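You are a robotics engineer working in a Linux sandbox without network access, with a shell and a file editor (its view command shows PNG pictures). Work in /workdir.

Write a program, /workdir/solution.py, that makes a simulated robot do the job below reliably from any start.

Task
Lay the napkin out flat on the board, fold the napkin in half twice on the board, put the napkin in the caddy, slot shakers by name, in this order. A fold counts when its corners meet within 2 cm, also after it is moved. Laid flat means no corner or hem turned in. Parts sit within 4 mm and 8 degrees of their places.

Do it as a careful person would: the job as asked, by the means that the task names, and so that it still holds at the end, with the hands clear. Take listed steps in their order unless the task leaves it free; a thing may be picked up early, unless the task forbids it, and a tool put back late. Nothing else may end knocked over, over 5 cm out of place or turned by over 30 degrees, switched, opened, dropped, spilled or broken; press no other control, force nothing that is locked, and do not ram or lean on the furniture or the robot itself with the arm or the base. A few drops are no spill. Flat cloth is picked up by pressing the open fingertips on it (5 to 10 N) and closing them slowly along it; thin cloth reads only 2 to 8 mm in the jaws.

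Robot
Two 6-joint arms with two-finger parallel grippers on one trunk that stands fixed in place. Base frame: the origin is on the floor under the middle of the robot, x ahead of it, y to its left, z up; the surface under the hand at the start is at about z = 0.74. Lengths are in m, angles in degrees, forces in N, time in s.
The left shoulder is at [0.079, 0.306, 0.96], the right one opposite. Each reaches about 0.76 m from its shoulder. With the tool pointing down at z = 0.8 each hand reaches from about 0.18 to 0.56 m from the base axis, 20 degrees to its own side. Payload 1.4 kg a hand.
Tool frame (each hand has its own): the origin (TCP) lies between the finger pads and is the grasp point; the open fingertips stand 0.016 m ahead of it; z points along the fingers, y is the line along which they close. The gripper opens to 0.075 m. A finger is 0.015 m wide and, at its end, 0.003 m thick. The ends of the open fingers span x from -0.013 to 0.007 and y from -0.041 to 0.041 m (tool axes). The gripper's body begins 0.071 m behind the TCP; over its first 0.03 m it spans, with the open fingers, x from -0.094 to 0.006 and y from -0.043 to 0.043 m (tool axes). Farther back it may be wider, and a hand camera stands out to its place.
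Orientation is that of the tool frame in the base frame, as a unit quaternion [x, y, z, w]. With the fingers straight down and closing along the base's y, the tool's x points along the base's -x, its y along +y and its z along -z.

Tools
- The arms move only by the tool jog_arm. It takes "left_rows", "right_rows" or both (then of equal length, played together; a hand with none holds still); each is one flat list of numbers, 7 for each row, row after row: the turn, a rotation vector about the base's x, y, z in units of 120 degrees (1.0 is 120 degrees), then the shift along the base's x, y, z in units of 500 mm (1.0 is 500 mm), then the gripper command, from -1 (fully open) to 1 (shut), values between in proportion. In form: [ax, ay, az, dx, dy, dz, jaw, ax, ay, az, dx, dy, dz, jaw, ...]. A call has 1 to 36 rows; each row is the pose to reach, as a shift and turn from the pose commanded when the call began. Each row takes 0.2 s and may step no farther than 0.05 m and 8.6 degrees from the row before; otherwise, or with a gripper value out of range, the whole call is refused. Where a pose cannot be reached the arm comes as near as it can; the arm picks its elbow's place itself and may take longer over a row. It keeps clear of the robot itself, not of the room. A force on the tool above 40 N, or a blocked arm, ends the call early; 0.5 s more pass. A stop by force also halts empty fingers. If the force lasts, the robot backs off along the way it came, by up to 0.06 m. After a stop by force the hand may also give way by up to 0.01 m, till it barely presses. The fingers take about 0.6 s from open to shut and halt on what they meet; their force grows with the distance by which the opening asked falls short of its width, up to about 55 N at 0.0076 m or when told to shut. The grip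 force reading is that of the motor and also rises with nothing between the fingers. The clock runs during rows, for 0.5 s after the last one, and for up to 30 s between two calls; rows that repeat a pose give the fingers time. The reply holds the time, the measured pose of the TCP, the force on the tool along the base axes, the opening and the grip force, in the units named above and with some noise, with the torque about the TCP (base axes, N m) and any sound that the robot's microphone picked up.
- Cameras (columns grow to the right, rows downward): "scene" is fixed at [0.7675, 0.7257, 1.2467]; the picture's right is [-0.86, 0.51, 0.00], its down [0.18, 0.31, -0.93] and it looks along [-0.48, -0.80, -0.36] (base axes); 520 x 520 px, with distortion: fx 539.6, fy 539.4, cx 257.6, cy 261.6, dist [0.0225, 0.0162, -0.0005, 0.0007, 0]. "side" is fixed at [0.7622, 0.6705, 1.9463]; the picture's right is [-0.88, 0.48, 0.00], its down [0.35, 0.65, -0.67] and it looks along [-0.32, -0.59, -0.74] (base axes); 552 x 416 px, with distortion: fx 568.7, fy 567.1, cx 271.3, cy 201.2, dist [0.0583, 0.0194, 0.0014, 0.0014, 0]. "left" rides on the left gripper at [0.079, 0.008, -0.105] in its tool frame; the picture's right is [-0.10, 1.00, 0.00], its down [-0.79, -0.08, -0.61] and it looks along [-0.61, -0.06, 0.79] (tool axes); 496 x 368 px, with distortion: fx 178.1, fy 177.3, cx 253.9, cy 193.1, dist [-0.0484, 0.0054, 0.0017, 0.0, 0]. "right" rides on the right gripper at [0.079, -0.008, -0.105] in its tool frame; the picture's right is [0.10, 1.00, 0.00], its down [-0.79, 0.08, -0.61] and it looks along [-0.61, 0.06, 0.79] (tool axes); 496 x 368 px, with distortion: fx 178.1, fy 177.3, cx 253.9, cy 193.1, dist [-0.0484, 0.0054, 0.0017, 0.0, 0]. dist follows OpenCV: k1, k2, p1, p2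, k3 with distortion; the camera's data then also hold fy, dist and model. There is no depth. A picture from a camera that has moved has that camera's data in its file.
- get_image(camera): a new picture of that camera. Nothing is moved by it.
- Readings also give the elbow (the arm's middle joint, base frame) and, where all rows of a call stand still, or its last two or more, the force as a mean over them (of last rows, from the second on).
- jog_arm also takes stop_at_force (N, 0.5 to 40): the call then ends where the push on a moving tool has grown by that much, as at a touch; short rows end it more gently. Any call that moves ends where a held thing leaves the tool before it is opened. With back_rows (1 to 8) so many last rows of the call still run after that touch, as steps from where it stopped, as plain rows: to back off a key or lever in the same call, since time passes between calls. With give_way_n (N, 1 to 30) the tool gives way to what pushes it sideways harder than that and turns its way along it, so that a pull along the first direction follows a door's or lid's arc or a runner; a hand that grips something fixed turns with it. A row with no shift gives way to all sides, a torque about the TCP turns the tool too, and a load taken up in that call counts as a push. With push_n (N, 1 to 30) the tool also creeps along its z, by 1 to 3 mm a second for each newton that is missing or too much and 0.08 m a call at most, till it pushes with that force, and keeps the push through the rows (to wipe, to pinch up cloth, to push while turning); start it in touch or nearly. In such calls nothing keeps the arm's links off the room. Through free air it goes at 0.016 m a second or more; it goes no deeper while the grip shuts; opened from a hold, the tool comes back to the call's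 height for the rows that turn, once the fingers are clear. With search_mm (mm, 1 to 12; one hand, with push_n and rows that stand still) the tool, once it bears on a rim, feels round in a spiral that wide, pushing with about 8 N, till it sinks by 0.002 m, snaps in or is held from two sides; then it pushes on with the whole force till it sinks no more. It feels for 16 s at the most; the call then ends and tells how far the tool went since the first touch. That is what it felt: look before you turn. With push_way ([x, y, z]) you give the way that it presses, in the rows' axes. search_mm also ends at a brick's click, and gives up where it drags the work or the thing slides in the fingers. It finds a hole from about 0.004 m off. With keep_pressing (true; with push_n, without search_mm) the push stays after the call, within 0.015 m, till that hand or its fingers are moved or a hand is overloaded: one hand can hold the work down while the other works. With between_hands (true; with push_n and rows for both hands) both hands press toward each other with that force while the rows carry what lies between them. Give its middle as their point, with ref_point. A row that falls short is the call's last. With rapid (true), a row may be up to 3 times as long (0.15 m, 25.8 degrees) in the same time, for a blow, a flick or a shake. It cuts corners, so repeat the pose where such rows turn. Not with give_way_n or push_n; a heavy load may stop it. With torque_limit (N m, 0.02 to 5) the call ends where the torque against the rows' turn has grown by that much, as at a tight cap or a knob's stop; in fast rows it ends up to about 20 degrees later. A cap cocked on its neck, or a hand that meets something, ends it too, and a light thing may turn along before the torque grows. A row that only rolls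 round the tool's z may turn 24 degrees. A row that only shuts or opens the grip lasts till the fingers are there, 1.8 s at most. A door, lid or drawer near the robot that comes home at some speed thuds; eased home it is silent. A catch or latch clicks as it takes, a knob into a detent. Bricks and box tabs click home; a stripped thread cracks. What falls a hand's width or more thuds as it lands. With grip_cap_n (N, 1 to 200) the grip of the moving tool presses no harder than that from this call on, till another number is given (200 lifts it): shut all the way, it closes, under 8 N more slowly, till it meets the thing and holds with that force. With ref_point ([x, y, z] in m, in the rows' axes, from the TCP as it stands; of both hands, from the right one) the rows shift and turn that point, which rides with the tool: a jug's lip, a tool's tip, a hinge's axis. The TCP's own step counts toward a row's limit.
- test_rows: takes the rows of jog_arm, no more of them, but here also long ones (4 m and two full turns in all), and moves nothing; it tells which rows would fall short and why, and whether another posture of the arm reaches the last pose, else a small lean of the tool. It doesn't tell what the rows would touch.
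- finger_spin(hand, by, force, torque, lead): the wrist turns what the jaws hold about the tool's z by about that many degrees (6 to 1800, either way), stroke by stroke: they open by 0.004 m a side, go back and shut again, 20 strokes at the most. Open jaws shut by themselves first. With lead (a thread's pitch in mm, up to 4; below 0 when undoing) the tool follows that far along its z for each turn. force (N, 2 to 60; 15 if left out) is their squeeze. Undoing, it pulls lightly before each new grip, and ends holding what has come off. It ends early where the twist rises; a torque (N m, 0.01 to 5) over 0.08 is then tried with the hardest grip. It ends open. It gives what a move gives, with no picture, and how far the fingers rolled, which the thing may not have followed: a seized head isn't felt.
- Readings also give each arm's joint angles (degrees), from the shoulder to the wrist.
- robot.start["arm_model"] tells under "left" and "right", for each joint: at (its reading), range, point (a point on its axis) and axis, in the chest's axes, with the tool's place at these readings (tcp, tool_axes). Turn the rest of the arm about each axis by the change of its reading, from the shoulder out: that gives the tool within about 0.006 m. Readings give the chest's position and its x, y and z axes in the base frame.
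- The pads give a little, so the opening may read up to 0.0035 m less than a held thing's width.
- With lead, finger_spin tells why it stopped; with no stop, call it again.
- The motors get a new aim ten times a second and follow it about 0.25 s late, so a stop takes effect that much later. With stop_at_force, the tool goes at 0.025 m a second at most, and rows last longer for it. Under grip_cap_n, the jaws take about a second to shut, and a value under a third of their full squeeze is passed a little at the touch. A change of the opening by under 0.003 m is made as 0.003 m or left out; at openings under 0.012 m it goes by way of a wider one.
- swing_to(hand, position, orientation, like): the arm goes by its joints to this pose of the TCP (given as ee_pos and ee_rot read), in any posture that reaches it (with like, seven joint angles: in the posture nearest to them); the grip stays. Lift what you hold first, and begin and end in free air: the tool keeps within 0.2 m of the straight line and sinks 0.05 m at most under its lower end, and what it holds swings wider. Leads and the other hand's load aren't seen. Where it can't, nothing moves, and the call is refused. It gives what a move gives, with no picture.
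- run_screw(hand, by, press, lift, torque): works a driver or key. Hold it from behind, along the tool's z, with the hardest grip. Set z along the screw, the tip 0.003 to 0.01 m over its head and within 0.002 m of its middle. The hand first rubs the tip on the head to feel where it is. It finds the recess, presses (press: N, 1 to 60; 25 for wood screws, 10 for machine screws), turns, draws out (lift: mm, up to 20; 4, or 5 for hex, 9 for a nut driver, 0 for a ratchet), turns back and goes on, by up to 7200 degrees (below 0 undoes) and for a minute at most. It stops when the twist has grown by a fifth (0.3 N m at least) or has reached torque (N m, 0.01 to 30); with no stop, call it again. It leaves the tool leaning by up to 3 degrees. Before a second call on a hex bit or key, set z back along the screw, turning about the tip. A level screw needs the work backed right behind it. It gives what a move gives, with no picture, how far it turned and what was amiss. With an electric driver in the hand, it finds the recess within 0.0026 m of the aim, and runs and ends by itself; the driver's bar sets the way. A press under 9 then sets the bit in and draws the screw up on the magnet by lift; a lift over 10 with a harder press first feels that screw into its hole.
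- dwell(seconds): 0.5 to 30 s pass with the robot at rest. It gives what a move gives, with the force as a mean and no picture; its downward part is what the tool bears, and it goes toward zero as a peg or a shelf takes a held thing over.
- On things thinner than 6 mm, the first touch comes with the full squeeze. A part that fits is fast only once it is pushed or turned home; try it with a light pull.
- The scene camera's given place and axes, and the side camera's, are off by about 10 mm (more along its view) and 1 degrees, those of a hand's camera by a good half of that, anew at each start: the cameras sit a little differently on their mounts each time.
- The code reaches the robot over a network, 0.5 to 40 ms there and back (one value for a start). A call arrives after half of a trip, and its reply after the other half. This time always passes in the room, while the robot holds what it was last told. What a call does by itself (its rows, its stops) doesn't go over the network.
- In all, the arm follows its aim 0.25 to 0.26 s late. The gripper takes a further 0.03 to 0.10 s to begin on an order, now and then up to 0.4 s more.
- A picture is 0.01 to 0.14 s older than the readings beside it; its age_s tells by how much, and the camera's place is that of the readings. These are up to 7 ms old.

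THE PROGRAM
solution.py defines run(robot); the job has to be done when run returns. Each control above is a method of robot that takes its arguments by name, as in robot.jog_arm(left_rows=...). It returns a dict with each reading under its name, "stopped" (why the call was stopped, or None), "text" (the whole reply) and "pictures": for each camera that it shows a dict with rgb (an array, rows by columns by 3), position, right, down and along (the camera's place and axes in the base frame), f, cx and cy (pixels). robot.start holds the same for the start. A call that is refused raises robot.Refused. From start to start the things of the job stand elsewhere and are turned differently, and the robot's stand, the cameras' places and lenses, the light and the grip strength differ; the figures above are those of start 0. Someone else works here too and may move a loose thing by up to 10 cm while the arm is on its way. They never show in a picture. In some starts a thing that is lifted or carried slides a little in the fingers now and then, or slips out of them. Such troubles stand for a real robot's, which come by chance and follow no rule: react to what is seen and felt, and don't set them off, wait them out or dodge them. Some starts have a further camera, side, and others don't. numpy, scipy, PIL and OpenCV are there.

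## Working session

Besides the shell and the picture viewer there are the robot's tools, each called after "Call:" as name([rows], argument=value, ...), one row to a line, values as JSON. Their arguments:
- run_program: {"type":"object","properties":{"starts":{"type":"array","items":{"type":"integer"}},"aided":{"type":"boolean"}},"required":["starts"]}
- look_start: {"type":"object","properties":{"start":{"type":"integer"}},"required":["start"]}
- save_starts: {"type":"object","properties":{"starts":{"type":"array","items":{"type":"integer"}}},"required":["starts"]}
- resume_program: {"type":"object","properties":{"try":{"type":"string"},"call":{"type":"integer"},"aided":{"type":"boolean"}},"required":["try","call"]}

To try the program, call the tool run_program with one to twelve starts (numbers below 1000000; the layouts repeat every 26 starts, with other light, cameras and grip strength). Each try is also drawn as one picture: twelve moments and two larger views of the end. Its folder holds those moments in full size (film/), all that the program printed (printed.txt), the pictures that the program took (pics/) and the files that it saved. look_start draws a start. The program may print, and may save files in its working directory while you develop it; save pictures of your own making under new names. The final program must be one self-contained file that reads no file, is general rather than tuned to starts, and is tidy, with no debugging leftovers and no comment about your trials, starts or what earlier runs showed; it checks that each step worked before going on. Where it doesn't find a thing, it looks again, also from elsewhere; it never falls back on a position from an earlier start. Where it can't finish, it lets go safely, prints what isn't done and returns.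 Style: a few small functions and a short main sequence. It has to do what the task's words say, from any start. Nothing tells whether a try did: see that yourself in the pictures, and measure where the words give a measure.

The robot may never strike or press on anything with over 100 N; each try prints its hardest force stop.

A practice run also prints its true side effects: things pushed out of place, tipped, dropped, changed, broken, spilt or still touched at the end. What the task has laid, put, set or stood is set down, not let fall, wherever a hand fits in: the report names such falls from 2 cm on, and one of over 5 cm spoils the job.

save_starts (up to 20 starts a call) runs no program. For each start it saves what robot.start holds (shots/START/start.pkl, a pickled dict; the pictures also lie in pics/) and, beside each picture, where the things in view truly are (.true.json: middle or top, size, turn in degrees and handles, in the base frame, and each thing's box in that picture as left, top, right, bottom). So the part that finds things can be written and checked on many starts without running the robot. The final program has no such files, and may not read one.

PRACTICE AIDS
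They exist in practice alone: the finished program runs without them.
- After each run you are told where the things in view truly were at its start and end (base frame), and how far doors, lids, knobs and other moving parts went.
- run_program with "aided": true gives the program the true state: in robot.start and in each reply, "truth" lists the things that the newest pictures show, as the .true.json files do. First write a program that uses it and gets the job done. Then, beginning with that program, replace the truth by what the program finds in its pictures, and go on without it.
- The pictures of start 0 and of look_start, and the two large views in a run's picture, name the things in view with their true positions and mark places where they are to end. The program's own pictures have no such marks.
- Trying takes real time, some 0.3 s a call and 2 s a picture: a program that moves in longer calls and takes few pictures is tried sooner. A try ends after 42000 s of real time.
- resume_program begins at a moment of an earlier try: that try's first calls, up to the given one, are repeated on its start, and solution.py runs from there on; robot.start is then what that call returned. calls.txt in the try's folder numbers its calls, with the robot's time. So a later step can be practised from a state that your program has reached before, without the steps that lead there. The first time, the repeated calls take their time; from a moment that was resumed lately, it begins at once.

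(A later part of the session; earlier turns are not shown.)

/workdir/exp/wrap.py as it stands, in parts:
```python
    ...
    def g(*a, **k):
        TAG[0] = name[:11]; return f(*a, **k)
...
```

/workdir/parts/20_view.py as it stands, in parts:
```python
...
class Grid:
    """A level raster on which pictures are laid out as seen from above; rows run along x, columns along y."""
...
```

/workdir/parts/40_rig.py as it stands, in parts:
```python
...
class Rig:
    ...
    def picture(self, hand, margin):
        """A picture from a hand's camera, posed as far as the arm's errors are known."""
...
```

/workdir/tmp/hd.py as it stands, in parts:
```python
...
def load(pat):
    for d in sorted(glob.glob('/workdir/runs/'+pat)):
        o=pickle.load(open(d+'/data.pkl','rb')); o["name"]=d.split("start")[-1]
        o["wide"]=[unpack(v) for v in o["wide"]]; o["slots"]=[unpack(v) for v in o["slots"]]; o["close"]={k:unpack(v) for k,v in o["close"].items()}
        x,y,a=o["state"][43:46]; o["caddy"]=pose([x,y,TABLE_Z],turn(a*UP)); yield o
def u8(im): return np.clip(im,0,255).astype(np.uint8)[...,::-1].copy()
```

```bash
cd /workdir; cat parts/50_napkin_sight.py parts/60_cloth.py
```

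```text
# ---------------------------------------------------------------- seeing the napkin

def disc(radius):
    return cv2.getStructuringElement(cv2.MORPH_ELLIPSE, (2 * radius + 1,) * 2)


def reshape_mask(mask, operation, radius):
    return cv2.morphologyEx(mask.astype(np.uint8), operation, disc(radius)) > 0


def cloth_on_board(rgb, on_board):
    """The share of cloth at each cell of a picture, by how much of the wood's yellow is missing."""
    checks = reshape_mask(is_check(rgb), cv2.MORPH_OPEN, 2)
    near = reshape_mask(checks, cv2.MORPH_DILATE, 20)
    yellow = (rgb[..., 1] - rgb[..., 2]) / (rgb[..., 0] + 4)
    if not checks.any() or not (on_board & ~near).any():
        return np.zeros(checks.shape)
    wood, cloth = np.median(yellow[on_board & ~near]), np.median(yellow[checks])
    share = np.clip((wood - yellow) / (wood - cloth), 0, 1)
    return np.where(on_board, share * near, reshape_mask(checks, cv2.MORPH_CLOSE, 14))


class Napkin:
    """The outline of the napkin, in steps of a millimetre, and its four corners, anticlockwise from the far left."""

    def __init__(self, mask, grid, z):
        contours = cv2.findContours(mask.astype(np.uint8), cv2.RETR_EXTERNAL, cv2.CHAIN_APPROX_NONE)[0]
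        contour = max(contours, key=cv2.contourArea)
        self.area = cv2.contourArea(contour) * grid.step ** 2 / NAPKIN_SIDE ** 2
        points = ndimage.gaussian_filter1d(grid.place(contour[:, 0, ::-1]), 2, axis=0, mode="wrap")
        run = np.r_[0, np.cumsum(np.linalg.norm(np.diff(points, axis=0), axis=1))]
        marks = np.arange(0, run[-1], 0.001)
        self.outline = np.c_[np.interp(marks, run, points[:, 0]), np.interp(marks, run, points[:, 1]), np.full(len(marks), z)]
        self.middle = at_height(grid.place(np.argwhere(mask).mean(0)), z)
        self.yaw = wrap(-cv2.minAreaRect(contour)[2], 90)
        self.axis = heading_of(np.linalg.eigh(np.cov(np.argwhere(mask).T))[1][:, 1])
        self.marks = [np.argmax(self.outline @ direction(self.yaw + angle)) for angle in (45, 135, -135, -45)]
        self.corners = self.outline[self.marks]

    def farthest(self, way):
        return self.outline[np.argmax(self.outline @ way)]

    def stretch(self, start, stop):
        return self.outline[np.arange(start, stop) % len(self.outline)]

    def inward(self, k):
        """The way from a corner into the cloth."""
        return unit(self.stretch(self.marks[k] - 50, self.marks[k] + 50).mean(0) - self.corners[k])

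    def side_middle(self, k):
        middle = (self.corners[k] + self.corners[(k + 1) % 4]) / 2
        return self.outline[np.linalg.norm(self.outline - middle, axis=1).argmin()]

    def sides(self):
        """The lengths of the left, near, right and far side."""
        return np.linalg.norm(np.roll(self.corners, -1, 0) - self.corners, axis=1)

    def bluntness(self, k):
        """By how much a corner falls short of the point where its two hems would meet."""
        lines = [cv2.fitLine(self.stretch(self.marks[k] + a, self.marks[k] + b)[:, :2].astype(np.float32),
                             cv2.DIST_L2, 0, 0.01, 0.01).ravel() for a, b in ((-70, -25), (25, 70))]
        steps = np.linalg.lstsq(np.c_[lines[0][:2], -lines[1][:2]], lines[1][2:] - lines[0][2:], rcond=None)[0]
        return (self.corners[k, :2] - lines[0][2:] - steps[0] * lines[0][:2]) @ self.inward(k)[:2]

    def shortfalls(self):
        return np.maximum(NAPKIN_SIDE - self.sides(), 0)

    def flaws(self):
        """How much cloth seems to be missing at each corner."""
        return self.shortfalls() + np.roll(self.shortfalls(), 1) + [2 * abs(self.bluntness(k)) for k in range(4)]

    def is_flat(self):
        return self.area > 0.93 and self.shortfalls().max() < 0.016 and max(map(self.bluntness, range(4))) < 0.01


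def napkin_on_board(rig, views):
    board = board_top(rig)
    grid = Grid(board[:3, 3], BOARD_SIZE + 0.2, 0.001)
    on_board = (np.abs((grid.xy - board[:2, 3]) @ board[:2, :2]) < BOARD_SIZE[:2] / 2 - 0.005).all(-1)
    total, weights = np.zeros(grid.shape), np.full(grid.shape, 1e-9)
    for view in views:
        rgb, seen = grid.picture(view, BOARD_Z + 0.002)
        weight = seen / (((grid.xy - view.place[:2]) ** 2).sum(-1) + (view.place[2] - BOARD_Z) ** 2) ** 2
        total += weight * cloth_on_board(rgb * seen[..., None], on_board & seen)
        weights += weight
    mask = reshape_mask(total / weights > 0.55, cv2.MORPH_OPEN, 3)
    return Napkin(mask, grid, BOARD_Z) if mask.sum() > 8000 else None


def see_napkin(rig):
    """Looks at the near and the far half of the board, with the other hand too if that shows no napkin."""
    rig.world.loosen()
    board = board_top(rig)
    hand = rig.nearer(board[:3, 3])
    for hand in (hand, other(hand)):
        rig.openings[hand] = 0.0
        napkin = napkin_on_board(rig, [rig.look_at(hand, apply(board, x * AHEAD), 0.96, 0) for x in (-0.085, 0.09)])
        if napkin:
            return napkin
    raise Unfinished("the napkin is not to be seen on the board")


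# ---------------------------------------------------------------- handling the napkin

def pressing(newtons):
    return {"push_n": newtons, "push_way": [0, 0, -1]}


class Pinch:
    """Two places for the open fingertips; `share` is how much of the way between them the first finger goes."""

    def __init__(self, first, second, facing, share=0.5):
        self.first, self.least_tilt = first, 0
        self.middle, self.across = (first + second) / 2, unit((second - first) * [1, 1, 0])
        self.bite, self.slope = np.linalg.norm(second - first), np.arcsin(unit(second - first)[2])
        self.heading = facing + wrap(heading_of(self.across) + 90 - facing, 180)
        self.drift = (share - 0.5) * self.across

    def pose(self, rig, hand):
        """The most upright pose for this pinch that the arm reaches."""
        poses = [leaned(tool_pose(self.middle, self.heading, tilt), self.slope * np.cross(self.across, UP))
                 for tilt in range(self.least_tilt, 48, 3)]
        return next((T for T in poses if rig.reaches(hand, T) and rig.reaches(hand, shifted(T, 0.04 * UP))), poses[-1])

    def rows(self, openings):
        """Rows in which the jaws go through these openings while the fingers keep to their shares."""
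        return [(np.r_[self.drift * (openings[0] - opening), 0, 0, 0], opening) for opening in openings[1:]]


def hem_pinch(hem, outward, depth, facing, slope=0.004):
    """One finger holds the cloth down; the other, on the bare board, pushes all layers of the hem up to it."""
    return Pinch(hem - depth * outward + slope * UP, hem + 0.012 * outward, facing, share=0)


def pick_up(rig, pinches):
    """Presses the fingertips on the cloth and closes them; returns whether every hand holds some."""
    board = board_top(rig)
    poses = {hand: pinch.pose(rig, hand) for hand, pinch in pinches.items()}
    rig.openings.update({hand: pinch.bite for hand, pinch in pinches.items()})
    if rig.travel({hand: shifted(T, 0.05 * UP) for hand, T in poses.items()}):
        return False
    views = [rig.look(hand) for hand in pinches]
    above = {hand: shifted(board_top(rig) @ np.linalg.inv(board) @ T, 0.013 * UP) for hand, T in poses.items()}
    if rig.go(above, 0.1):
        return False
    rig.settle(above)
    rig.grip({hand: pinch.bite for hand, pinch in pinches.items()}, rows=7, **pressing(7))
    steps = np.r_[np.linspace(1, 0, int(max(pinch.bite for pinch in pinches.values()) / 0.0042) + 1), 0, 0, 0]
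    if rig.jog({hand: pinch.rows(pinch.bite * steps) for hand, pinch in pinches.items()}, **pressing(7)):
        rig.grip(dict.fromkeys(pinches, 0.0), rows=3)
    rig.rise(pinches, BOARD_Z + 0.024, 0.05)
    return holds_cloth(rig, pinches)


def holds_cloth(rig, hands):
    return all(0.0006 < rig.gap(hand) < 0.01 for hand in hands)


def let_go(rig, pinches):
    """Brings what the hands still hold down to the board, opens the jaws the way they closed and lifts them away."""
    high = [hand for hand in pinches if holds_cloth(rig, [hand]) and rig.tip(hand)[2] > BOARD_Z + 0.02]
    if high:
        rig.go({hand: tool_pose(onto_board(rig, rig.tip(hand), 0.03) + 0.012 * UP, pinches[hand].heading) for hand in high}, 0.1)
    shut = {hand: pinch for hand, pinch in pinches.items() if rig.openings[hand] == 0}
    if shut:
        rig.jog({hand: pinch.rows(np.r_[0, np.linspace(0.013, pinch.bite, 5), pinch.bite]) for hand, pinch in shut.items()})
    rig.rise(pinches, CLEAR_Z, 0.1)


def onto_board(rig, point, margin):
    """The nearest point of the board's top that keeps this margin to its edges."""
    board, play = board_top(rig), BOARD_SIZE[:2] / 2 - margin
    return apply(board, [*np.clip(apply(np.linalg.inv(board), at_height(point, BOARD_Z))[:2], -play, play), 0])


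def place_on_board(rig, size, wished):
    """The frame of the place nearest to `wished` where a cloth of this size lies well on the board."""
    return pose(onto_board(rig, wished, np.divide(size, 2) + 0.016), board_top(rig)[:3, :3])


def stroke(rig, start, end):
    """Presses the shut fingertips on the cloth and slides it over the board."""
    hand = min(HANDS, key=lambda hand: max(rig.distance(hand, start), rig.distance(hand, end)))
    far = max(start, end, key=lambda point: rig.distance(hand, point))
    heading = 0 if rig.distance(hand, far) < 0.58 else rig.bearing(hand, far) - 90 * side_of(hand)
    above = {hand: shifted(rig.eased(hand, tool_pose(far + 0.015 * UP, heading)), start - far)}
    rig.openings[hand] = 0.0
    if not rig.travel(above):
        rig.settle(above, 0.002)
        rig.grip({hand: 0.0}, rows=8, **pressing(5))
        for share in (1, 0.7):
            if rig.go({hand: shifted(rig.tool(hand), share * (end - rig.tip(hand)) * [1, 1, 0])}, 0.06, **pressing(3)):
                break
    rig.rise([hand], BOARD_Z + 0.03, 0.08)


def draw_corners_out(rig, napkin):
    """Draws each corner that needs it to its place on the board, the farthest first; returns the napkin as it then lies."""
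    waiting = np.ones(4)
    for _ in range(4):
        place = place_on_board(rig, NAPKIN_SIDE + 0.01, (0.42, 0))
        local = apply(np.linalg.inv(place), napkin.corners) * CORNER_SIGNS
        missing = waiting * np.linalg.norm(np.maximum(NAPKIN_SIDE / 2 - local[:, :2], 0), axis=1)
        k = missing.argmax()
        if missing[k] < 0.009:
            break
        start = onto_board(rig, napkin.corners[k] + 0.016 * napkin.inward(k), 0.008)
        stroke(rig, start, apply(place, CORNER_SIGNS[k] * (NAPKIN_SIDE / 2 - 0.01)))
        napkin, waiting[k] = see_napkin(rig), 0
    return napkin


def unroll_corner(rig, napkin, k):
    """Slides the cloth inward from beside a corner, so that what is tucked under there rolls out."""
    hems = [unit(napkin.corners[(k + step) % 4] - napkin.corners[k]) for step in (1, -1)]
    way = unit((napkin.shortfalls()[[k, k - 1]] + 0.015) @ hems)
    start = napkin.corners[k] + 0.035 * (hems[0] + hems[1]) + 0.02 * way
    stroke(rig, start, start + 0.09 * way)


def lay_flat(rig):
    """Spreads the napkin by its corners till it lies flat; returns it as it lies."""
    napkin, unrolled = see_napkin(rig), np.zeros(4)
    for attempt in range(10):
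        napkin = draw_corners_out(rig, napkin)
        if napkin.is_flat() and lies_on_board(rig, napkin):
            return napkin
        if napkin.area > 0.8 or attempt > 1:
            k = np.argmax(napkin.flaws() - 0.02 * unrolled)
            unroll_corner(rig, napkin, k)
            napkin, unrolled[k] = see_napkin(rig), unrolled[k] + 1
    raise Unfinished("the napkin does not lie flat")


def lies_on_board(rig, napkin):
    return all(np.linalg.norm(onto_board(rig, corner, 0.006) - corner) < 1e-4 for corner in napkin.corners)


def slide(rig, start, end, angle=0):
    """Presses the open fingertips on the cloth and moves it over the board as a whole, turning it by this angle."""
    hand = min(HANDS, key=lambda hand: max(rig.distance(hand, start), rig.distance(hand, end)))
    heading = rig.bearing(hand, start) / 2 - angle / 2
    above = {hand: rig.eased(hand, tool_pose(start + 0.015 * UP, heading))}
    rig.openings[hand] = FULL_OPENING
    if not rig.travel(above):
        rig.settle(above, 0.002)
        rig.grip({hand: FULL_OPENING}, rows=8, **pressing(6))
        path = [tool_pose(rig.tip(hand) + share * (end - start), heading + share * angle) for share in np.linspace(0, 1, 26)[1:]]
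        rig.go({hand: path}, 0.06, **pressing(5))
    rig.rise([hand], BOARD_Z + 0.03, 0.08)


def present(rig, napkin, width):
    """Slides the cloth till a hem of this width faces the robot within easy reach of both hands; returns it as it lies."""
    for _ in range(5):
        place = place_on_board(rig, (0, width + 0.01), (0, 0))
        goal = at_height((max(place[0, 3] + 0.01, 0.27) + NAPKIN_SIDE / 2, place[1, 3]), BOARD_Z)
        angle = wrap(60 - napkin.axis, 180) - 60 if width < 0.2 else 0
        hem = napkin.corners[1:3]
        if abs(angle) < 10 and hem[:, 0].min() > 0.255 and abs(napkin.middle - goal)[1] < 0.03 and all(
                np.linalg.norm(onto_board(rig, corner, 0.012) - corner) < 1e-4 for corner in hem):
            break
        slide(rig, napkin.middle, goal, np.clip(1.4 * angle, -120, 120))
        napkin = see_napkin(rig)
    return napkin


def corner_pinch(rig, hand, corner, hem, narrow):
    """A pinch of a near corner; `hem` is the frame of the near hem. Hands that work close together lean apart."""
    side = side_of(hand)
    slant = 0 if narrow or rig.distance(hand, corner) > 0.47 else 45
    outward = hem[:3, :3] @ direction(180 - side * slant)
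    aim = corner - (0 if slant else 0.012) * side * hem[:3, 1]
    pinch = hem_pinch(aim, outward, PAR["d2"] if narrow else PAR["d1"], rig.bearing(hand, corner) - 15 * side, PAR["slope2"] if narrow else 0)
    pinch.least_tilt = 20 * narrow
    pinch.to_corner = (corner - pinch.first) @ hem[:3, :3] * [1, 1, 0]
    return pinch


def hem_frame(left, right):
    return pose((left + right) / 2, turn(np.radians(heading_of(left - right) - 90) * UP))


def lower_corners(rig):
    """The near corners of the half that lies on the board, each seen by the hand above it."""
    seen = {hand: napkin_on_board(rig, [rig.look(hand)]) for hand in HANDS}
    if all(seen.values()):
        return {hand: napkin.farthest(direction(135 * side_of(hand))) for hand, napkin in seen.items()}
    return None


def fold(rig, napkin, width):
    """Lifts the cloth by its near corners, drapes its lower half on the board and lays the corners on that half's."""
    corners = {"left": napkin.corners[1], "right": napkin.corners[2]}
    hem = hem_frame(*corners.values())
    pinches = {hand: corner_pinch(rig, hand, corner, hem, width < 0.2) for hand, corner in corners.items()}
    if pick_up(rig, pinches):
        held = {hand: np.linalg.inv(hem) @ rig.tool(hand) for hand in HANDS}
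        lift = np.mean([apply(T, TIP) for T in held.values()], axis=0)
        place = place_on_board(rig, (0, width + 0.01), (0, 0))
        origin = at_height((max(place[0, 3] + 0.025, 0.3), place[1, 3]), BOARD_Z)
        def carry(path):
            return rig.go({hand: [pose(origin + [x, 0, z] - lift) @ T for x, z in path] for hand, T in held.items()}, 0.1)
        rig.go({hand: shifted(rig.tool(hand), [0.04, 0, 0.15]) for hand in HANDS}, 0.1)
        carry([(-0.07, 0.335)]); probe("hang")
        carry([(-0.045, 0.3), (0.025, 0.255), (0.15, 0.14)]); probe("half")
        carry([(0.08, 0.06)]); probe("low")
        below = lower_corners(rig)
        if below and holds_cloth(rig, HANDS):
            hem = hem_frame(*below.values())
            targets = {hand: shifted(hem @ T, below[hand] - hem[:3, :3] @ (PAR["spring"] * pinches[hand].to_corner) + PAR["h"] * UP - apply(hem @ T, TIP))
                       for hand, T in held.items()}
            rig.go(targets, 0.06)
            rig.settle(targets); probe("placed")
    let_go(rig, pinches)


def slide_into_caddy(rig, closed_corner, open_corner):
    """Draws the folded napkin by its closed corner over the rim of the caddy, low, so that it keeps its folds."""
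    hand = "right" if rig.distance("right", closed_corner) < 0.57 else "left"
    pinch = hem_pinch(closed_corner, unit(closed_corner - open_corner), 0.035, -45)
    if pick_up(rig, {hand: pinch}):
        path = [(0.06, 0.12, 0.049), (0.02, 0.02, 0.034), (-0.08, -0.08, 0.01)]
        rig.go({hand: [tool_pose(at_height(rig.tip(hand), 0.79), pinch.heading)] +
                [tool_pose(point, heading) for point, heading in zip(apply(compartment(rig), path), (-20, -35, -45))]}, 0.08)
    rig.grip({hand: 0.05}, rows=4)
    rig.rise([hand], CLEAR_Z, 0.1)
```

```bash
cd /workdir; cat exp/base.py exp/wrap.py exp/p3.py exp/h1.py; cat build.sh last.sh; cat tmp/hd.py
```

```text
X, Y = np.eye(3)[:2]
START = int(os.getcwd().split("start")[-1].split("_")[0]) if "start" in os.getcwd() else 0
def state(rig, tag, cams=()):
    for c in cams or ("scene",):
        im = SPY[0].get_image(camera=c)["pictures"][c]["rgb"]
        if cams: cv2.imwrite("s%03d_%s_%s.png" % (SPY[0].n, tag, c), im[..., ::-1])
    C = truth("napkin", "own_corners"); B = truth("board", "top")
    d = lambda i, j: int(round(1000 * np.linalg.norm(C[i] - C[j])))
    log("@" + tag, ((C - B) * 1000).round().astype(int).tolist(), "sides", [d(0, 1), d(1, 2), d(2, 3), d(3, 0)], "diag", [d(0, 2), d(1, 3)],
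        "open", truth("napkin", "lies_open"), "top", int(1000 * (truth("napkin", "top_z") - BOARD_Z)))
    return C
def resumed(robot, run, k):
    import glob
    return restore(robot, sorted(glob.glob("/workdir/runs/%s_start%d/cp*.pkl" % (run, START)))[k], START)[0]
def variant():
    L = open("/workdir/tmp/queue.txt").read().split("\n"); open("/workdir/tmp/queue.txt", "w").write("\n".join(L[1:]))
    log("variant", L[0]); return eval("dict(" + L[0] + ")")
def spread(C):
    return int(1000 * max(np.linalg.norm(a - b) for a in C for b in C))

def truth_now(rig):
    SPY[0].get_image(camera="scene"); return truth("napkin", "own_corners")
def pairs(rig, tag):
    """corners relative to the board, in the order far-left, near-left, near-right, far-right of the flat napkin"""
    C = truth_now(rig)[[1, 2, 3, 0]]; D = ((C - board_top(rig)[:3, 3]) * 1000).round().astype(int)
    log("#" + tag, D.tolist(), "L", (D[0] - D[1]).tolist(), "R", (D[3] - D[2]).tolist(), "spread", spread(C)); return C
AID = [True]
def note(rig, tag, views, napkin=None, point=None):
    C = None
    line = ""
    if SPY[0].truth:
        C = truth("napkin", "own_corners"); B = board_top(rig)[:3, 3]
        err = [int(1000 * np.linalg.norm((C - p)[:, :2], axis=1).min()) for p in napkin.corners] if napkin else None
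        line = "z%s open %.2f err %s" % (((C - B)[:, 2] * 1000).round().astype(int), truth("napkin", "lies_open"), np.array(err))
    if napkin: log("@" + tag[:6], line, "A%.2f" % napkin.area, (napkin.sides() * 1000).astype(int), "b%s" % np.array([int(1000 * napkin.bluntness(k)) for k in range(4)]))
    pickle.dump(dict(views=[dict(v.__dict__, rgb=v.rgb.astype(np.float16), free=v.free.astype(np.uint8)) for v in views], state=rig.world.state, C=C, open=truth("napkin", "lies_open") if C is not None else 0), open("k%03d_%s.pkl" % (SPY[0].n, tag), "wb"))
    z = BOARD_Z if point is None else point[2]
    g = Grid(board_top(rig)[:3, 3] if point is None else point, (0.44, 0.44) if point is None else (0.3, 0.3), 0.001); P = [g.picture(v, z + 0.002) for v in views]
    w = [s * (1e-6 + np.exp(-np.linalg.norm(g.xy - v.place[:2] - [0.05, 0], axis=-1) / 0.01 + 20)) for (c, s), v in zip(P, views)]
    im = np.clip(sum(c * k[..., None] for (c, s), k in zip(P, w)) / (sum(w)[..., None] + 1e-12), 0, 255).astype(np.uint8)[..., ::-1].copy()
    for c in [] if C is None else C: cv2.circle(im, tuple(int(k) for k in g.cell(c)[::-1]), 4, (0, 255, 0), 1)
    for c in napkin.corners if napkin else []: cv2.circle(im, tuple(int(k) for k in g.cell(c)[::-1]), 2, (255, 255, 0), -1)
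    cv2.imwrite("s%03d_%s.png" % (SPY[0].n, tag), im[::-1, ::-1]); checkpoint(rig)
TAG = ["start"]
_nob = napkin_on_board
def napkin_on_board(rig, views):
    n = _nob(rig, views); RIG[:] = [rig]; note(rig, TAG[0], views, n); return n
_pick_up = pick_up
def pick_up(rig, pinches, *a, **k):
    ok = _pick_up(rig, pinches, *a, **k)
    log("pick", ok, [(h[0], "t%d" % round(np.degrees(np.arccos(-p.pose(rig, h)[2, 2]))), ((rig.tip(h) - p.middle - p.drift * p.bite)[:2] * 1000).round().astype(int).tolist(), rig.gap(h)) for h, p in pinches.items()])
    return ok
def tagged(name):
    f = globals()[name]
    def g(*a, **k):
        TAG[0] = name[:11]; return f(*a, **k)
    globals()[name] = g
for name in ("draw_corners_out", "unroll_corner", "fold", "slide", "slide_into_caddy"): tagged(name)

PAR = dict(d1=0.027, d2=0.032, slope2=0.002, spring=0.95, h=0.009)
def snap2(tag, cam="scene"):
    im = SPY[0].get_image(camera=cam)["pictures"][cam]
    if cam != "scene":
        return cv2.imwrite("s%03d_%s.png" % (SPY[0].n, tag), cv2.resize(im["rgb"][10:330, 94:414], (440, 440))[..., ::-1])
    v = View(im); u = v.project(truth("napkin", "own_corners").mean(0) + 0.02 * UP).astype(int)
    a = np.pad(im["rgb"], ((120, 120), (120, 120), (0, 0)))[u[1]:u[1] + 240, u[0]:u[0] + 240]
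    if a.size: cv2.imwrite("s%03d_%s.png" % (SPY[0].n, tag), cv2.resize(a, (440, 440))[..., ::-1])
def probe(tag):
    rig = RIG[0]; snap2("p" + tag); C = truth("napkin", "own_corners"); B = board_top(rig)[:3, 3]
    log("#" + tag, ((C - B) * 1000).round().astype(int).tolist(), "tips", [((rig.tip(h) - B) * 1000).round().astype(int).tolist() for h in HANDS], [rig.gap(h) for h in HANDS]); return C
def result(rig, tag):
    C = truth_now(rig); D = ((C - board_top(rig)[:3, 3]) * 1000).round().astype(int)
    order = min(([0, 1, 2, 3], [0, 3, 1, 2], [0, 2, 1, 3]), key=lambda o: np.linalg.norm(D[o[0]] - D[o[1]]) + np.linalg.norm(D[o[2]] - D[o[3]]))
    log("=" + tag, D.tolist(), "pairs", [(D[order[k]] - D[order[k + 1]]).tolist() for k in (0, 2)], "spread", spread(C), "open", truth("napkin", "lies_open"), "top", int(1000 * (truth("napkin", "top_z") - BOARD_Z)))
def experiment(robot):
    rig = Rig(robot); survey(rig); RIG[:] = [rig]
    n = lay_flat(rig); log("FLAT")
    n = present(rig, n, NAPKIN_SIDE); fold(rig, n, NAPKIN_SIDE); n = see_napkin(rig); result(rig, "strip")
    n = present(rig, n, NAPKIN_SIDE / 2); result(rig, "turned"); fold(rig, n, NAPKIN_SIDE / 2); n = see_napkin(rig); result(rig, "square")
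def pack(v): return dict(v.__dict__, rgb=v.rgb.astype(np.float16), free=v.free.astype(np.uint8))
def experiment(robot):
    rig = Rig(robot); survey(rig); RIG[:] = [rig]; B = board_top(rig)[:3, 3]; out = dict(wide=[], close={}, slots=[])
    start_truth = robot.start["truth"]; SPY[0].truth = start_truth
    S = {t["name"]: truth(t["name"]) for t in start_truth if t["name"].endswith("shaker")}; out["truth"] = S; out["raw"] = start_truth
    rig.openings["left"] = 0.0
    for dx, h in ((-0.08, 30), (0.08, 0), (0.08, 60)):
        p = at_height(B + [dx, 0.32, 0], 0.8); out["wide"].append(pack(rig.look_at("left", p, 1.0, rig.bearing("left", p) / 2 + h - 20)))
    rig.openings["left"] = 0.06
    for name, c in S.items():
        T = rig.eased("left", tool_pose(at_height(c, 0.875), rig.bearing("left", c)))
        rig.travel({"left": T}); out["close"][name] = pack(rig.look("left"))
    hand = rig.nearer(compartment(rig)[:3, 3]); rig.openings[hand] = 0.0
    for dy, z in ((0.05, 0.92), (-0.05, 0.92), (0, 0.87)):
        p = apply(rig.world.frame("caddy"), [0.125, dy, 0.03]); out["slots"].append(pack(rig.look_at(hand, p, z, rig.bearing(hand, p) / 2)))
    out["state"] = rig.world.state; pickle.dump(out, open("data.pkl", "wb"))
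    if START == 7:
        for head, tilt in ((45, 0), (-135, 0), (-90, 0), (-90, 24)):
            rig.travel({"left": tool_pose([0.3, 0.15, 0.88], head, tilt)})
            log("platform", head, tilt, [x for x in np.arange(0.19, 0.29, 0.01).round(2) if rig.have_room({"left": tool_pose([x, 0.15, BOARD_Z], head, tilt)})][:1])
        for y in (-0.15, 0, 0.22):
            for tilt in (20, 24, 28):
                P = lambda w, z: {h: tool_pose([0.33, y + side_of(h) * w / 2, z], -90 * side_of(h), tilt) for h in HANDS}
                rig.travel(P(0.17, 0.88)); log("room", y, tilt, [w for w in (0.07, 0.09, 0.1, 0.11, 0.12, 0.13, 0.14) if rig.have_room(P(w, 0.8))][:1])
#!/bin/bash
# usage: build.sh [experiment file]; without one, builds the plain program
cd /workdir
if [ -n "$1" ]; then cat parts/*.py dev/debug.py "$@" > solution.py; else cat parts/*.py > solution.py; fi
python3 -m py_compile solution.py && wc -l solution.py
#!/bin/bash
# usage: [K=runs] last.sh pattern cols width
cd /workdir; ns=$(ls runs | cut -d_ -f1 | uniq | tail -${K:-1}); g=""
for n in $ns; do g="$g,${n}_*"; for d in runs/${n}_*; do echo "== $d"; grep -v "^  File\|^    \|Traceback\|checkpoint\|board'\|fingers True${X:+\|$X}" $d/log.txt | awk '/out of reach/{if(n++>2)next}1' | cut -c1-${W:-200} | tail -${N:-40}; done; done; [ -n "$1" ] && python3 tmp/crop.py "${g:1}" "$1" ${2:-5} ${3:-360}
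import pickle,glob,cv2,numpy as np,sys
exec("".join(open(f).read() for f in sorted(glob.glob('/workdir/parts/*.py'))))
np.set_printoptions(suppress=True, linewidth=200, precision=1)
def unpack(d):
    v=View.__new__(View); v.__dict__.update(d); v.rgb=v.rgb.astype(np.float32); v.free=v.free.astype(np.float32); return v
def load(pat):
    for d in sorted(glob.glob('/workdir/runs/'+pat)):
        o=pickle.load(open(d+'/data.pkl','rb')); o["name"]=d.split("start")[-1]
        o["wide"]=[unpack(v) for v in o["wide"]]; o["slots"]=[unpack(v) for v in o["slots"]]; o["close"]={k:unpack(v) for k,v in o["close"].items()}
        x,y,a=o["state"][43:46]; o["caddy"]=pose([x,y,TABLE_Z],turn(a*UP)); yield o
def u8(im): return np.clip(im,0,255).astype(np.uint8)[...,::-1].copy()
```

```bash
cd /workdir; cat dev/debug.py; cat shots/15/pics/*scene.true.json 2>/dev/null | head -c 5000; ls shots/15 shots/15/pics
```

```text
# ---- development only
import pickle, os, time, sys, traceback
np.set_printoptions(suppress=True, linewidth=200, precision=3)
class Spy:
    def __init__(s, robot):
        s.r, s.start, s.Refused, s.n = robot, robot.start, robot.Refused, 0
        s.truth = robot.start.get("truth"); s.calls = []; s.t = 0; s.boards = [t for t in s.truth or [] if t["name"] == "board"]
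    def __getattr__(s, name):
        def call(**kw):
            r = getattr(s.r, name)(**kw); s.n += 1; s.t = r.get("t", s.t)
            if r.get("truth"): s.truth = r["truth"]
            s.boards = s.boards or [t for t in s.truth or [] if t["name"] == "board"]
            if r.get("stopped"): log("STOPPED", r["stopped"])
            for k in r:
                if "out of reach" in k or "short" in k: log(k, r[k])
            s.calls.append((name, kw, {k: v for k, v in r.items() if k != "pictures"}))
            return r
        return call
SPY = [None]
def log(*a):
    with open("log.txt", "a") as f: print("[%d %.0fs]" % (SPY[0].n, SPY[0].t), *a, file=f)
def truth(name, key="centre"):
    v = np.array([t[key] for t in SPY[0].truth if t["name"] == name and key in t][0])
    if RIG and key in ("centre", "top", "own_corners", "corners"):
        b = [t for t in SPY[0].boards if "yaw" in t][0]
        v = apply(RIG[0].world.frame("board") @ np.linalg.inv(pose([*b.get("top", b.get("centre"))[:2], TABLE_Z], turn(np.radians(b["yaw"] + 90) * UP))), v)
    return v
RIG = []
def snap(tag, cams=("scene",)):
    for c in cams:
        if c in ("side",) and c not in SIDE: continue
        im = SPY[0].get_image(camera=c)["pictures"][c]["rgb"]
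        cv2.imwrite("s%03d_%s_%s.png" % (SPY[0].n, tag, c), im[..., ::-1])
    t = [t for t in SPY[0].truth or [] if t["name"] == "napkin"]
    if t: log("snap", tag, t[0]["own_corners"], {k: v for k, v in t[0].items() if k not in ("own_corners", "corners", "name")})
SIDE = ["side"]
def keep(tag, obj):
    pickle.dump(obj.__dict__ if isinstance(obj, View) else obj, open("k%03d_%s.pkl" % (SPY[0].n, tag), "wb"))
def checkpoint(rig, **extra):
    pickle.dump(({k: v for k, v in rig.__dict__.items() if k not in ("robot", "world")}, rig.world.state, rig.world.covariance, extra), open("cp%03d.pkl" % SPY[0].n, "wb"))
    log("checkpoint")
def restore(robot, path, start):
    class R0: pass
    r0 = R0(); r0.start = pickle.load(open("/workdir/shots/%d/start.pkl" % start, "rb"))
    rig = Rig(r0); d, rig.world.state, rig.world.covariance, extra = pickle.load(open(path, "rb"))
    rig.__dict__.update(d); rig.robot = robot
    RIG[:] = [rig]
    if 'left_ee_pos' in robot.start: rig.reading = robot.start
    return rig, extra
def run(robot):
    SPY[0] = Spy(robot)
    try: experiment(SPY[0])
    except Exception: log(traceback.format_exc())
    finally: pickle.dump(SPY[0].calls, open("calls.pkl", "wb"))
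{"time_s": 0.0, "things": [{"name": "napkin", "centre": [0.487, -0.009, 0.775], "corners": [[0.354, 0.019, 0.763], [0.373, -0.125, 0.786], [0.624, -0.089, 0.776], [0.603, 0.104, 0.763]], "top_z": 0.816, "own_corners": [[0.624, -0.089, 0.776], [0.603, 0.104, 0.763], [0.373, 0.0, 0.763], [0.378, -0.126, 0.763]], "lies_open": 0.45, "box": [83, 265, 235, 342]}, {"name": "board", "top": [0.495, -0.008, 0.762], "size": [0.4, 0.38], "yaw": -91.0}, {"name": "caddy", "top": [0.453, -0.37, 0.746], "size": [0.246, 0.243], "yaw": -90.0}, {"name": "cheese shaker", "centre": [0.62, 0.263, 0.788], "size": [0.036, 0.036, 0.076], "yaw": 12.0, "tilt": 0, "foot_top_z": [0.75, 0.826], "box": [87, 352, 120, 408]}, {"name": "chili shaker", "centre": [0.318, 0.313, 0.758], "size": [0.036, 0.036, 0.076], "yaw": 96.0, "tilt": 90, "foot_top_z": [0.733, 0.783], "box": [293, 359, 348, 396]}, {"name": "basil shaker", "centre": [0.629, 0.351, 0.788], "size": [0.036, 0.036, 0.076], "yaw": 157.0, "tilt": 0, "foot_top_z": [0.75, 0.826], "box": [85, 388, 122, 459]}, {"name": "garlic shaker", "centre": [0.513, 0.264, 0.788], "size": [0.036, 0.036, 0.076], "yaw": 108.0, "tilt": 0, "foot_top_z": [0.75, 0.826], "box": [168, 339, 196, 397]}, {"name": "fennel shaker", "centre": [0.513, 0.37, 0.788], "size": [0.036, 0.036, 0.076], "yaw": 135.0, "tilt": 0, "foot_top_z": [0.75, 0.826], "box": [187, 377, 218, 446]}, {"name": "board", "centre": [0.495, -0.008, 0.751], "size": [0.4, 0.38, 0.022], "yaw": -91.0, "tilt": 0, "foot_top_z": [0.74, 0.762], "box": [52, 261, 293, 390]}, {"name": "shaker stand", "centre": [0.517, 0.321, 0.753], "size": [0.17, 0.28, 0.026], "yaw": -81.0, "tilt": 0, "foot_top_z": [0.74, 0.766], "box": [68, 360, 313, 504]}]}shots/15:
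pics
start.pkl

shots/15/pics:
000_left.json
000_left.png
000_left.true.json
000_right.json
000_right.png
000_right.true.json
000_scene.json
000_scene.png
000_scene.true.json
000_side.json
000_side.png
000_side.true.json
```

View /workdir/start0/pics/000_side.png

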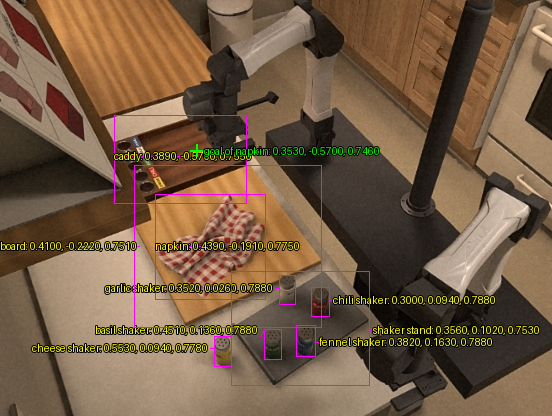

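```bash
cd /workdir; python3 - <<'E'
import json,glob
for s in range(26):
    T={}
    for f in glob.glob(f'shots/{s}/pics/*.true.json'):
        for t in json.load(open(f))['things']:
            T.setdefault(t['name'],t)
    b=T['board']; c=T.get('caddy')
    print(s,'B',b.get('top',b.get('centre'))[:2],b['yaw'],'C',c.get('top',c.get('centre'))[:2],c['yaw'],[ (k[:3],v['centre'][0],v['centre'][1],v['foot_top_z'][0],v['tilt']) for k,v in T.items() if k.endswith('shaker')], 'St',T['shaker stand']['centre'][:2] if 'shaker stand' in T else None, [k for k in T if k not in ('board','caddy','napkin','shaker stand') and not k.endswith('shaker')])
E
```

```text
0 B [0.41, -0.222] -89.0 C [0.353, -0.57] -90.0 [('che', 0.553, 0.094, 0.74, 0), ('chi', 0.3, 0.094, 0.75, 0), ('bas', 0.451, 0.136, 0.75, 0), ('gar', 0.352, 0.026, 0.75, 0), ('fen', 0.382, 0.163, 0.75, 0)] St [0.356, 0.102] []
1 B [0.502, -0.015] -91.0 C [0.453, -0.37] -90.0 [('che', 0.559, 0.274, 0.75, 0), ('chi', 0.401, 0.349, 0.75, 0), ('bas', 0.656, 0.322, 0.74, 0), ('gar', 0.388, 0.241, 0.75, 0), ('fen', 0.476, 0.354, 0.75, 0)] St [0.47, 0.316] []
2 B [0.515, 0.082] -90.0 C [0.453, -0.27] -90.0 [('che', 0.625, 0.342, 0.75, 0), ('chi', 0.319, 0.401, 0.74, 0), ('bas', 0.598, 0.429, 0.75, 0), ('gar', 0.419, 0.372, 0.75, 0), ('fen', 0.486, 0.45, 0.75, 0)] St [0.518, 0.405] []
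3 B [0.463, -0.058] -92.0 C [0.403, -0.42] -90.0 [('che', 0.551, 0.263, 0.75, 0), ('chi', 0.356, 0.306, 0.75, 0), ('bas', 0.509, 0.315, 0.75, 0), ('gar', 0.33, 0.196, 0.75, 0), ('fen', 0.422, 0.328, 0.75, 0)] St [0.432, 0.282] []
4 B [0.344, -0.21] -91.0 C [0.303, -0.57] -90.0 [('che', 0.442, 0.068, 0.75, 0), ('chi', 0.285, 0.179, 0.75, 0), ('bas', 0.425, 0.147, 0.75, 0), ('gar', 0.279, 0.035, 0.75, 0), ('fen', 0.365, 0.092, 0.75, 0)] St [0.334, 0.11] []
5 B [0.359, 0.344] -87.0 C [0.303, -0.02] -90.0 [('che', 0.437, 0.629, 0.75, 0), ('chi', 0.246, 0.72, 0.75, 0), ('bas', 0.443, 0.71, 0.75, 0), ('gar', 0.234, 0.647, 0.75, 0), ('fen', 0.312, 0.719, 0.75, 0)] St [0.344, 0.686] []
6 B [0.514, -0.116] -89.0 C [0.453, -0.47] -90.0 [('che', 0.52, 0.219, 0.75, 0), ('chi', 0.365, 0.276, 0.75, 0), ('bas', 0.622, 0.268, 0.74, 0), ('gar', 0.371, 0.168, 0.75, 0), ('fen', 0.433, 0.243, 0.75, 0)] St [0.459, 0.234] []
7 B [0.409, -0.005] -90.0 C [0.353, -0.37] -90.0 [('che', 0.482, 0.283, 0.75, 0), ('chi', 0.281, 0.364, 0.75, 0), ('bas', 0.501, 0.37, 0.75, 0), ('gar', 0.351, 0.264, 0.75, 0), ('fen', 0.422, 0.32, 0.75, 0)] St [0.411, 0.341] []
8 B [0.465, -0.06] -87.0 C [0.403, -0.42] -90.0 [('che', 0.589, 0.208, 0.75, 0), ('chi', 0.282, 0.279, 0.74, 0), ('bas', 0.579, 0.306, 0.75, 0), ('gar', 0.465, 0.229, 0.75, 0), ('fen', 0.491, 0.3, 0.75, 0)] St [0.484, 0.278] []
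9 B [0.441, 0.137] -90.0 C [0.403, -0.22] -90.0 [('che', 0.464, 0.389, 0.75, 0), ('chi', 0.338, 0.529, 0.75, 0), ('bas', 0.505, 0.513, 0.75, 0), ('gar', 0.311, 0.392, 0.75, 0), ('fen', 0.425, 0.504, 0.75, 0)] St [0.405, 0.459] []
10 B [0.408, -0.11] -89.0 C [0.353, -0.47] -90.0 [('che', 0.465, 0.176, 0.75, 0), ('chi', 0.299, 0.269, 0.75, 0), ('bas', 0.559, 0.253, 0.74, 0), ('gar', 0.305, 0.195, 0.75, 0), ('fen', 0.428, 0.243, 0.75, 0)] St [0.357, 0.221] []
11 B [0.504, -0.099] -93.0 C [0.453, -0.47] -90.0 [('che', 0.649, 0.159, 0.74, 0), ('chi', 0.396, 0.263, 0.75, 0), ('bas', 0.622, 0.279, 0.74, 0), ('gar', 0.418, 0.155, 0.75, 0), ('fen', 0.547, 0.232, 0.75, 0)] St [0.462, 0.216] []
12 B [0.509, -0.205] -90.0 C [0.453, -0.57] -90.0 [('che', 0.634, 0.085, 0.75, 0), ('chi', 0.331, 0.137, 0.74, 0), ('bas', 0.643, 0.159, 0.75, 0), ('gar', 0.459, 0.07, 0.75, 0), ('fen', 0.48, 0.173, 0.75, 0)] St [0.537, 0.142] []
13 B [0.44, -0.26] -90.0 C [0.403, -0.62] -90.0 [('che', 0.613, 0.032, 0.74, 0), ('chi', 0.294, 0.038, 0.75, 0), ('bas', 0.501, 0.108, 0.75, 0), ('gar', 0.396, 0.016, 0.75, 0), ('fen', 0.419, 0.124, 0.75, 0)] St [0.421, 0.095] []
14 B [0.402, 0.197] -89.0 C [0.353, -0.17] -90.0 [('che', 0.458, 0.458, 0.75, 0), ('chi', 0.266, 0.518, 0.75, 0), ('bas', 0.473, 0.543, 0.75, 0), ('gar', 0.326, 0.467, 0.75, 0), ('fen', 0.408, 0.574, 0.75, 0)] St [0.397, 0.505] []
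15 B [0.495, -0.008] -91.0 C [0.453, -0.37] -90.0 [('che', 0.62, 0.263, 0.75, 0), ('chi', 0.318, 0.313, 0.733, 90), ('bas', 0.629, 0.351, 0.75, 0), ('gar', 0.513, 0.264, 0.75, 0), ('fen', 0.513, 0.37, 0.75, 0)] St [0.517, 0.321] []
16 B [0.407, -0.004] -92.0 C [0.353, -0.37] -90.0 [('che', 0.444, 0.279, 0.75, 0), ('chi', 0.323, 0.376, 0.75, 0), ('bas', 0.459, 0.35, 0.75, 0), ('gar', 0.25, 0.266, 0.75, 0), ('fen', 0.37, 0.304, 0.75, 0)] St [0.384, 0.31] []
17 B [0.508, -0.101] -92.0 C [0.453, -0.47] -90.0 [('che', 0.651, 0.165, 0.74, 0), ('chi', 0.357, 0.271, 0.75, 0), ('bas', 0.538, 0.25, 0.75, 0), ('gar', 0.43, 0.186, 0.75, 0), ('fen', 0.477, 0.258, 0.75, 0)] St [0.477, 0.228] []
18 B [0.496, -0.01] -89.0 C [0.453, -0.37] -90.0 [('che', 0.589, 0.291, 0.75, 0), ('chi', 0.381, 0.379, 0.75, 0), ('bas', 0.593, 0.353, 0.75, 0), ('gar', 0.375, 0.234, 0.75, 0), ('fen', 0.513, 0.311, 0.75, 0)] St [0.484, 0.31] []
19 B [0.459, 0.045] -90.0 C [0.403, -0.32] -90.0 [('che', 0.514, 0.317, 0.75, 0), ('chi', 0.306, 0.413, 0.75, 0), ('bas', 0.612, 0.428, 0.74, 0), ('gar', 0.324, 0.344, 0.75, 0), ('fen', 0.407, 0.372, 0.75, 0)] St [0.423, 0.378] []
20 B [0.465, -0.061] -92.0 C [0.403, -0.42] -90.0 [('che', 0.522, 0.212, 0.75, 0), ('chi', 0.416, 0.303, 0.75, 0), ('bas', 0.544, 0.305, 0.75, 0), ('gar', 0.323, 0.189, 0.75, 0), ('fen', 0.475, 0.233, 0.75, 0)] St [0.437, 0.261] []
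21 B [0.357, -0.068] -90.0 C [0.303, -0.42] -90.0 [('che', 0.412, 0.207, 0.75, 0), ('chi', 0.228, 0.289, 0.75, 0), ('bas', 0.506, 0.315, 0.74, 0), ('gar', 0.207, 0.219, 0.75, 0), ('fen', 0.351, 0.276, 0.75, 0)] St [0.322, 0.248] []
22 B [0.457, -0.111] -88.0 C [0.403, -0.47] -90.0 [('che', 0.534, 0.148, 0.75, 0), ('chi', 0.409, 0.229, 0.75, 0), ('bas', 0.555, 0.252, 0.75, 0), ('gar', 0.277, 0.186, 0.74, 0), ('fen', 0.472, 0.225, 0.75, 0)] St [0.446, 0.201] []
23 B [0.346, -0.262] -90.0 C [0.303, -0.62] -90.0 [('che', 0.412, 0.017, 0.75, 0), ('chi', 0.247, 0.064, 0.75, 0), ('bas', 0.423, 0.079, 0.75, 0), ('gar', 0.302, 0.03, 0.75, 0), ('fen', 0.365, 0.114, 0.75, 0)] St [0.376, 0.062] []
24 B [0.408, -0.01] -93.0 C [0.353, -0.37] -90.0 [('che', 0.509, 0.284, 0.75, 0), ('chi', 0.364, 0.373, 0.75, 0), ('bas', 0.514, 0.372, 0.75, 0), ('gar', 0.317, 0.296, 0.75, 0), ('fen', 0.438, 0.349, 0.75, 0)] St [0.454, 0.324] []
25 B [0.462, -0.062] -91.0 C [0.403, -0.42] -90.0 [('che', 0.543, 0.182, 0.75, 0), ('chi', 0.274, 0.321, 0.74, 0), ('bas', 0.51, 0.323, 0.75, 0), ('gar', 0.382, 0.192, 0.75, 0), ('fen', 0.469, 0.234, 0.75, 0)] St [0.467, 0.263] []
```

```bash
cd /workdir; cat > tmp/h5.py <<'E'
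exec(open('/workdir/tmp/hd.py').read())
rows=[]
for o in load('093_*'):
    ims=[u8(v.rgb) for v in o["wide"]]+[u8(o["close"]["garlic shaker"].rgb)]
    rows.append(np.hstack(ims))
    print(o["name"],[(v.place*1000).round() for v in o["wide"]])
cv2.imwrite('/workdir/tmp/m.png',np.vstack(rows[:3])); cv2.imwrite('/workdir/tmp/m2.png',np.vstack(rows[3:]))
E
python3 tmp/h5.py
```

```text
12 [array([ 331.,  120., 1055.]), array([ 428.,  224., 1061.]), array([ 361.,  -23., 1002.])]
15 [array([ 360.,  295., 1064.]), array([ 428.,  376., 1057.]), array([ 469.,  217., 1028.])]
2 [array([ 331.,  380., 1110.]), array([ 416.,  455., 1082.]), array([ 436.,  249., 1067.])]
23 [array([ 213.,   71., 1083.]), array([ 337.,  126., 1081.]), array([ 331.,   20., 1046.])]
5 [array([ 201.,  607., 1071.]), array([ 246.,  670., 1072.]), array([ 340.,  499., 1070.])]
7 [array([ 250.,  315., 1113.]), array([ 403.,  358., 1073.]), array([ 410.,  259., 1069.])]
```

View /workdir/tmp/m.png

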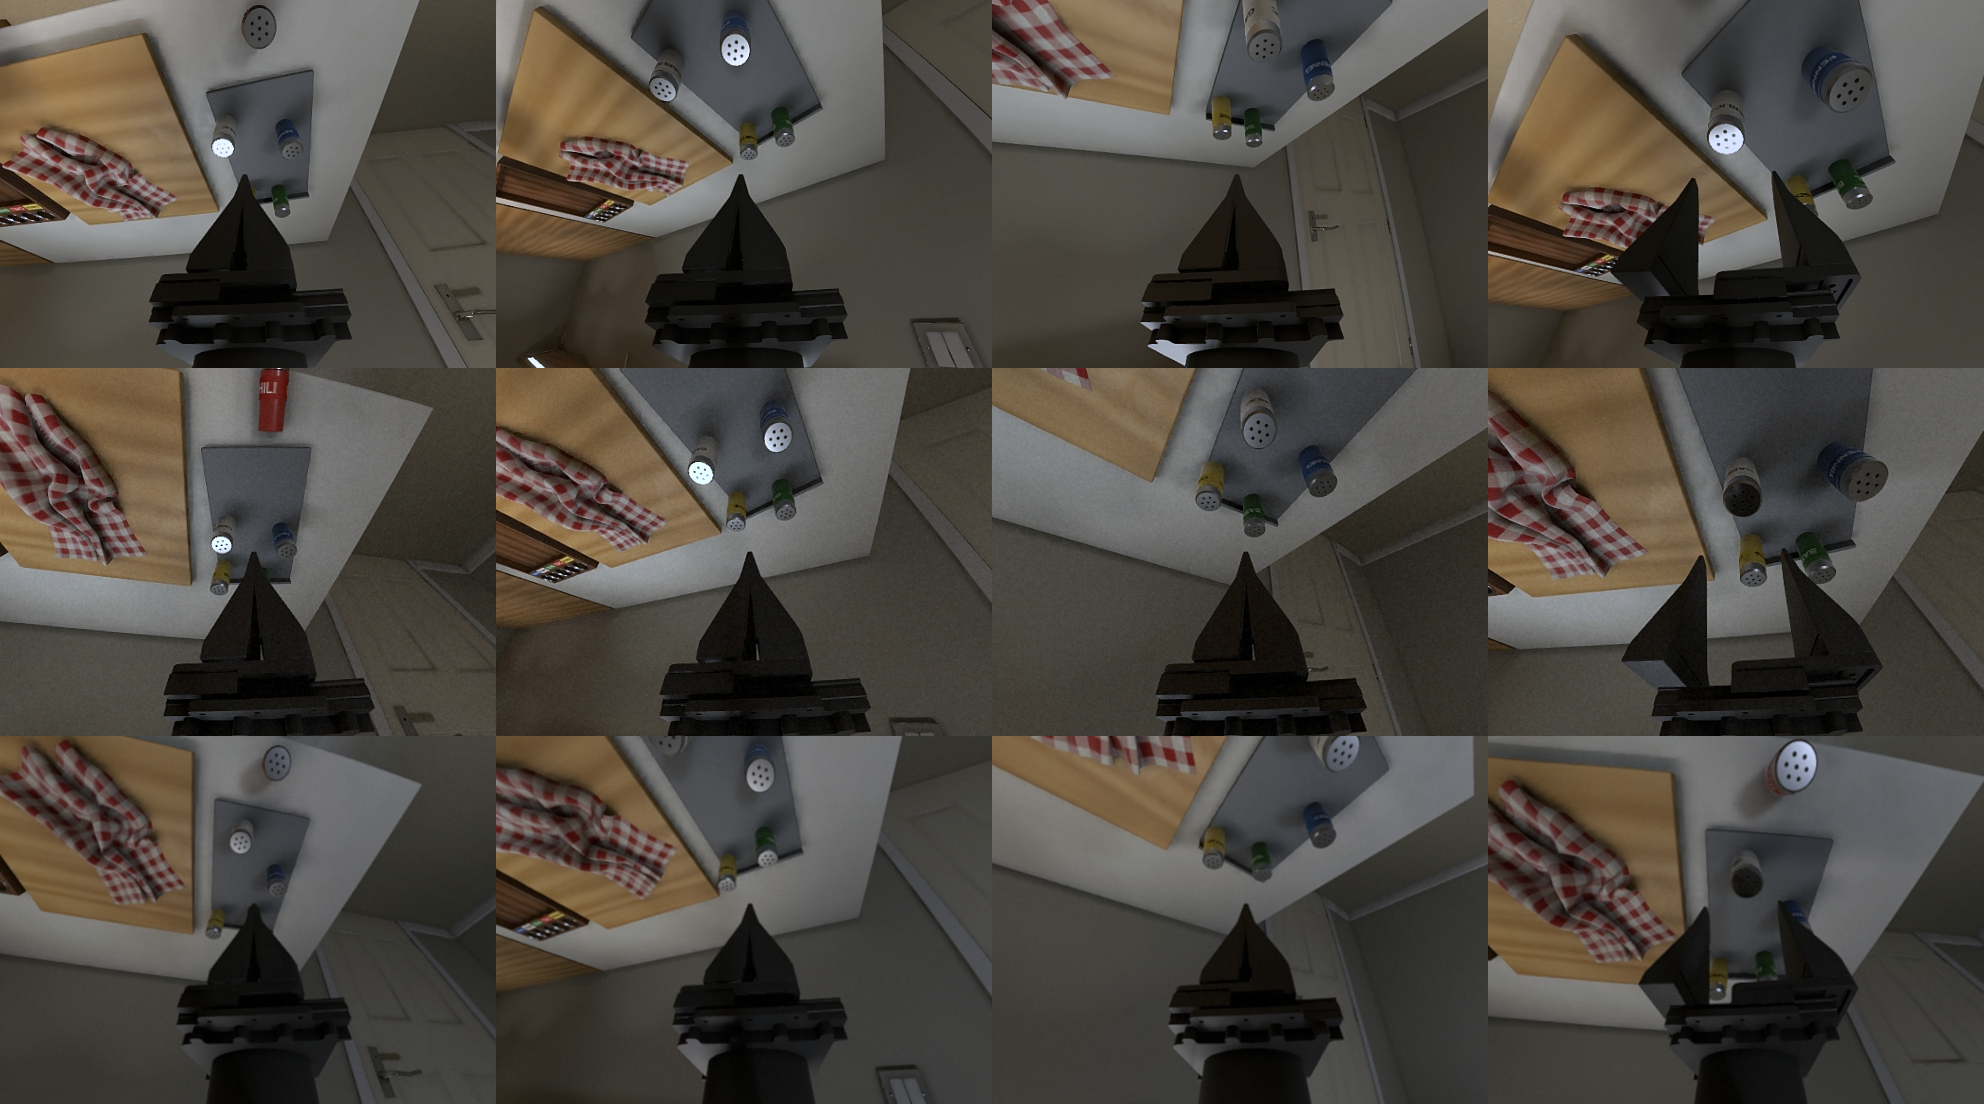

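```bash
cd /workdir; cat > tmp/h6.py <<'E'
exec(open('/workdir/tmp/hd.py').read())
rows=[]
for o in load('093_*'):
    ims=[]
    for k,v in o["close"].items():
        c=o["truth"][k]; g=Grid(c,(0.09,0.09),0.0004); rgb,seen=g.picture(v,c[2]+0.038)
        im=u8(rgb*1.6)[::-1,::-1].copy(); cv2.circle(im,(112,112),45,(0,255,0),1); cv2.circle(im,(112,112),1,(0,255,0),1); ims.append(im)
    rows.append(np.hstack(ims))
cv2.imwrite('/workdir/tmp/m.png',np.vstack(rows))
E
python3 tmp/h6.py
```

```text
(no output)
```

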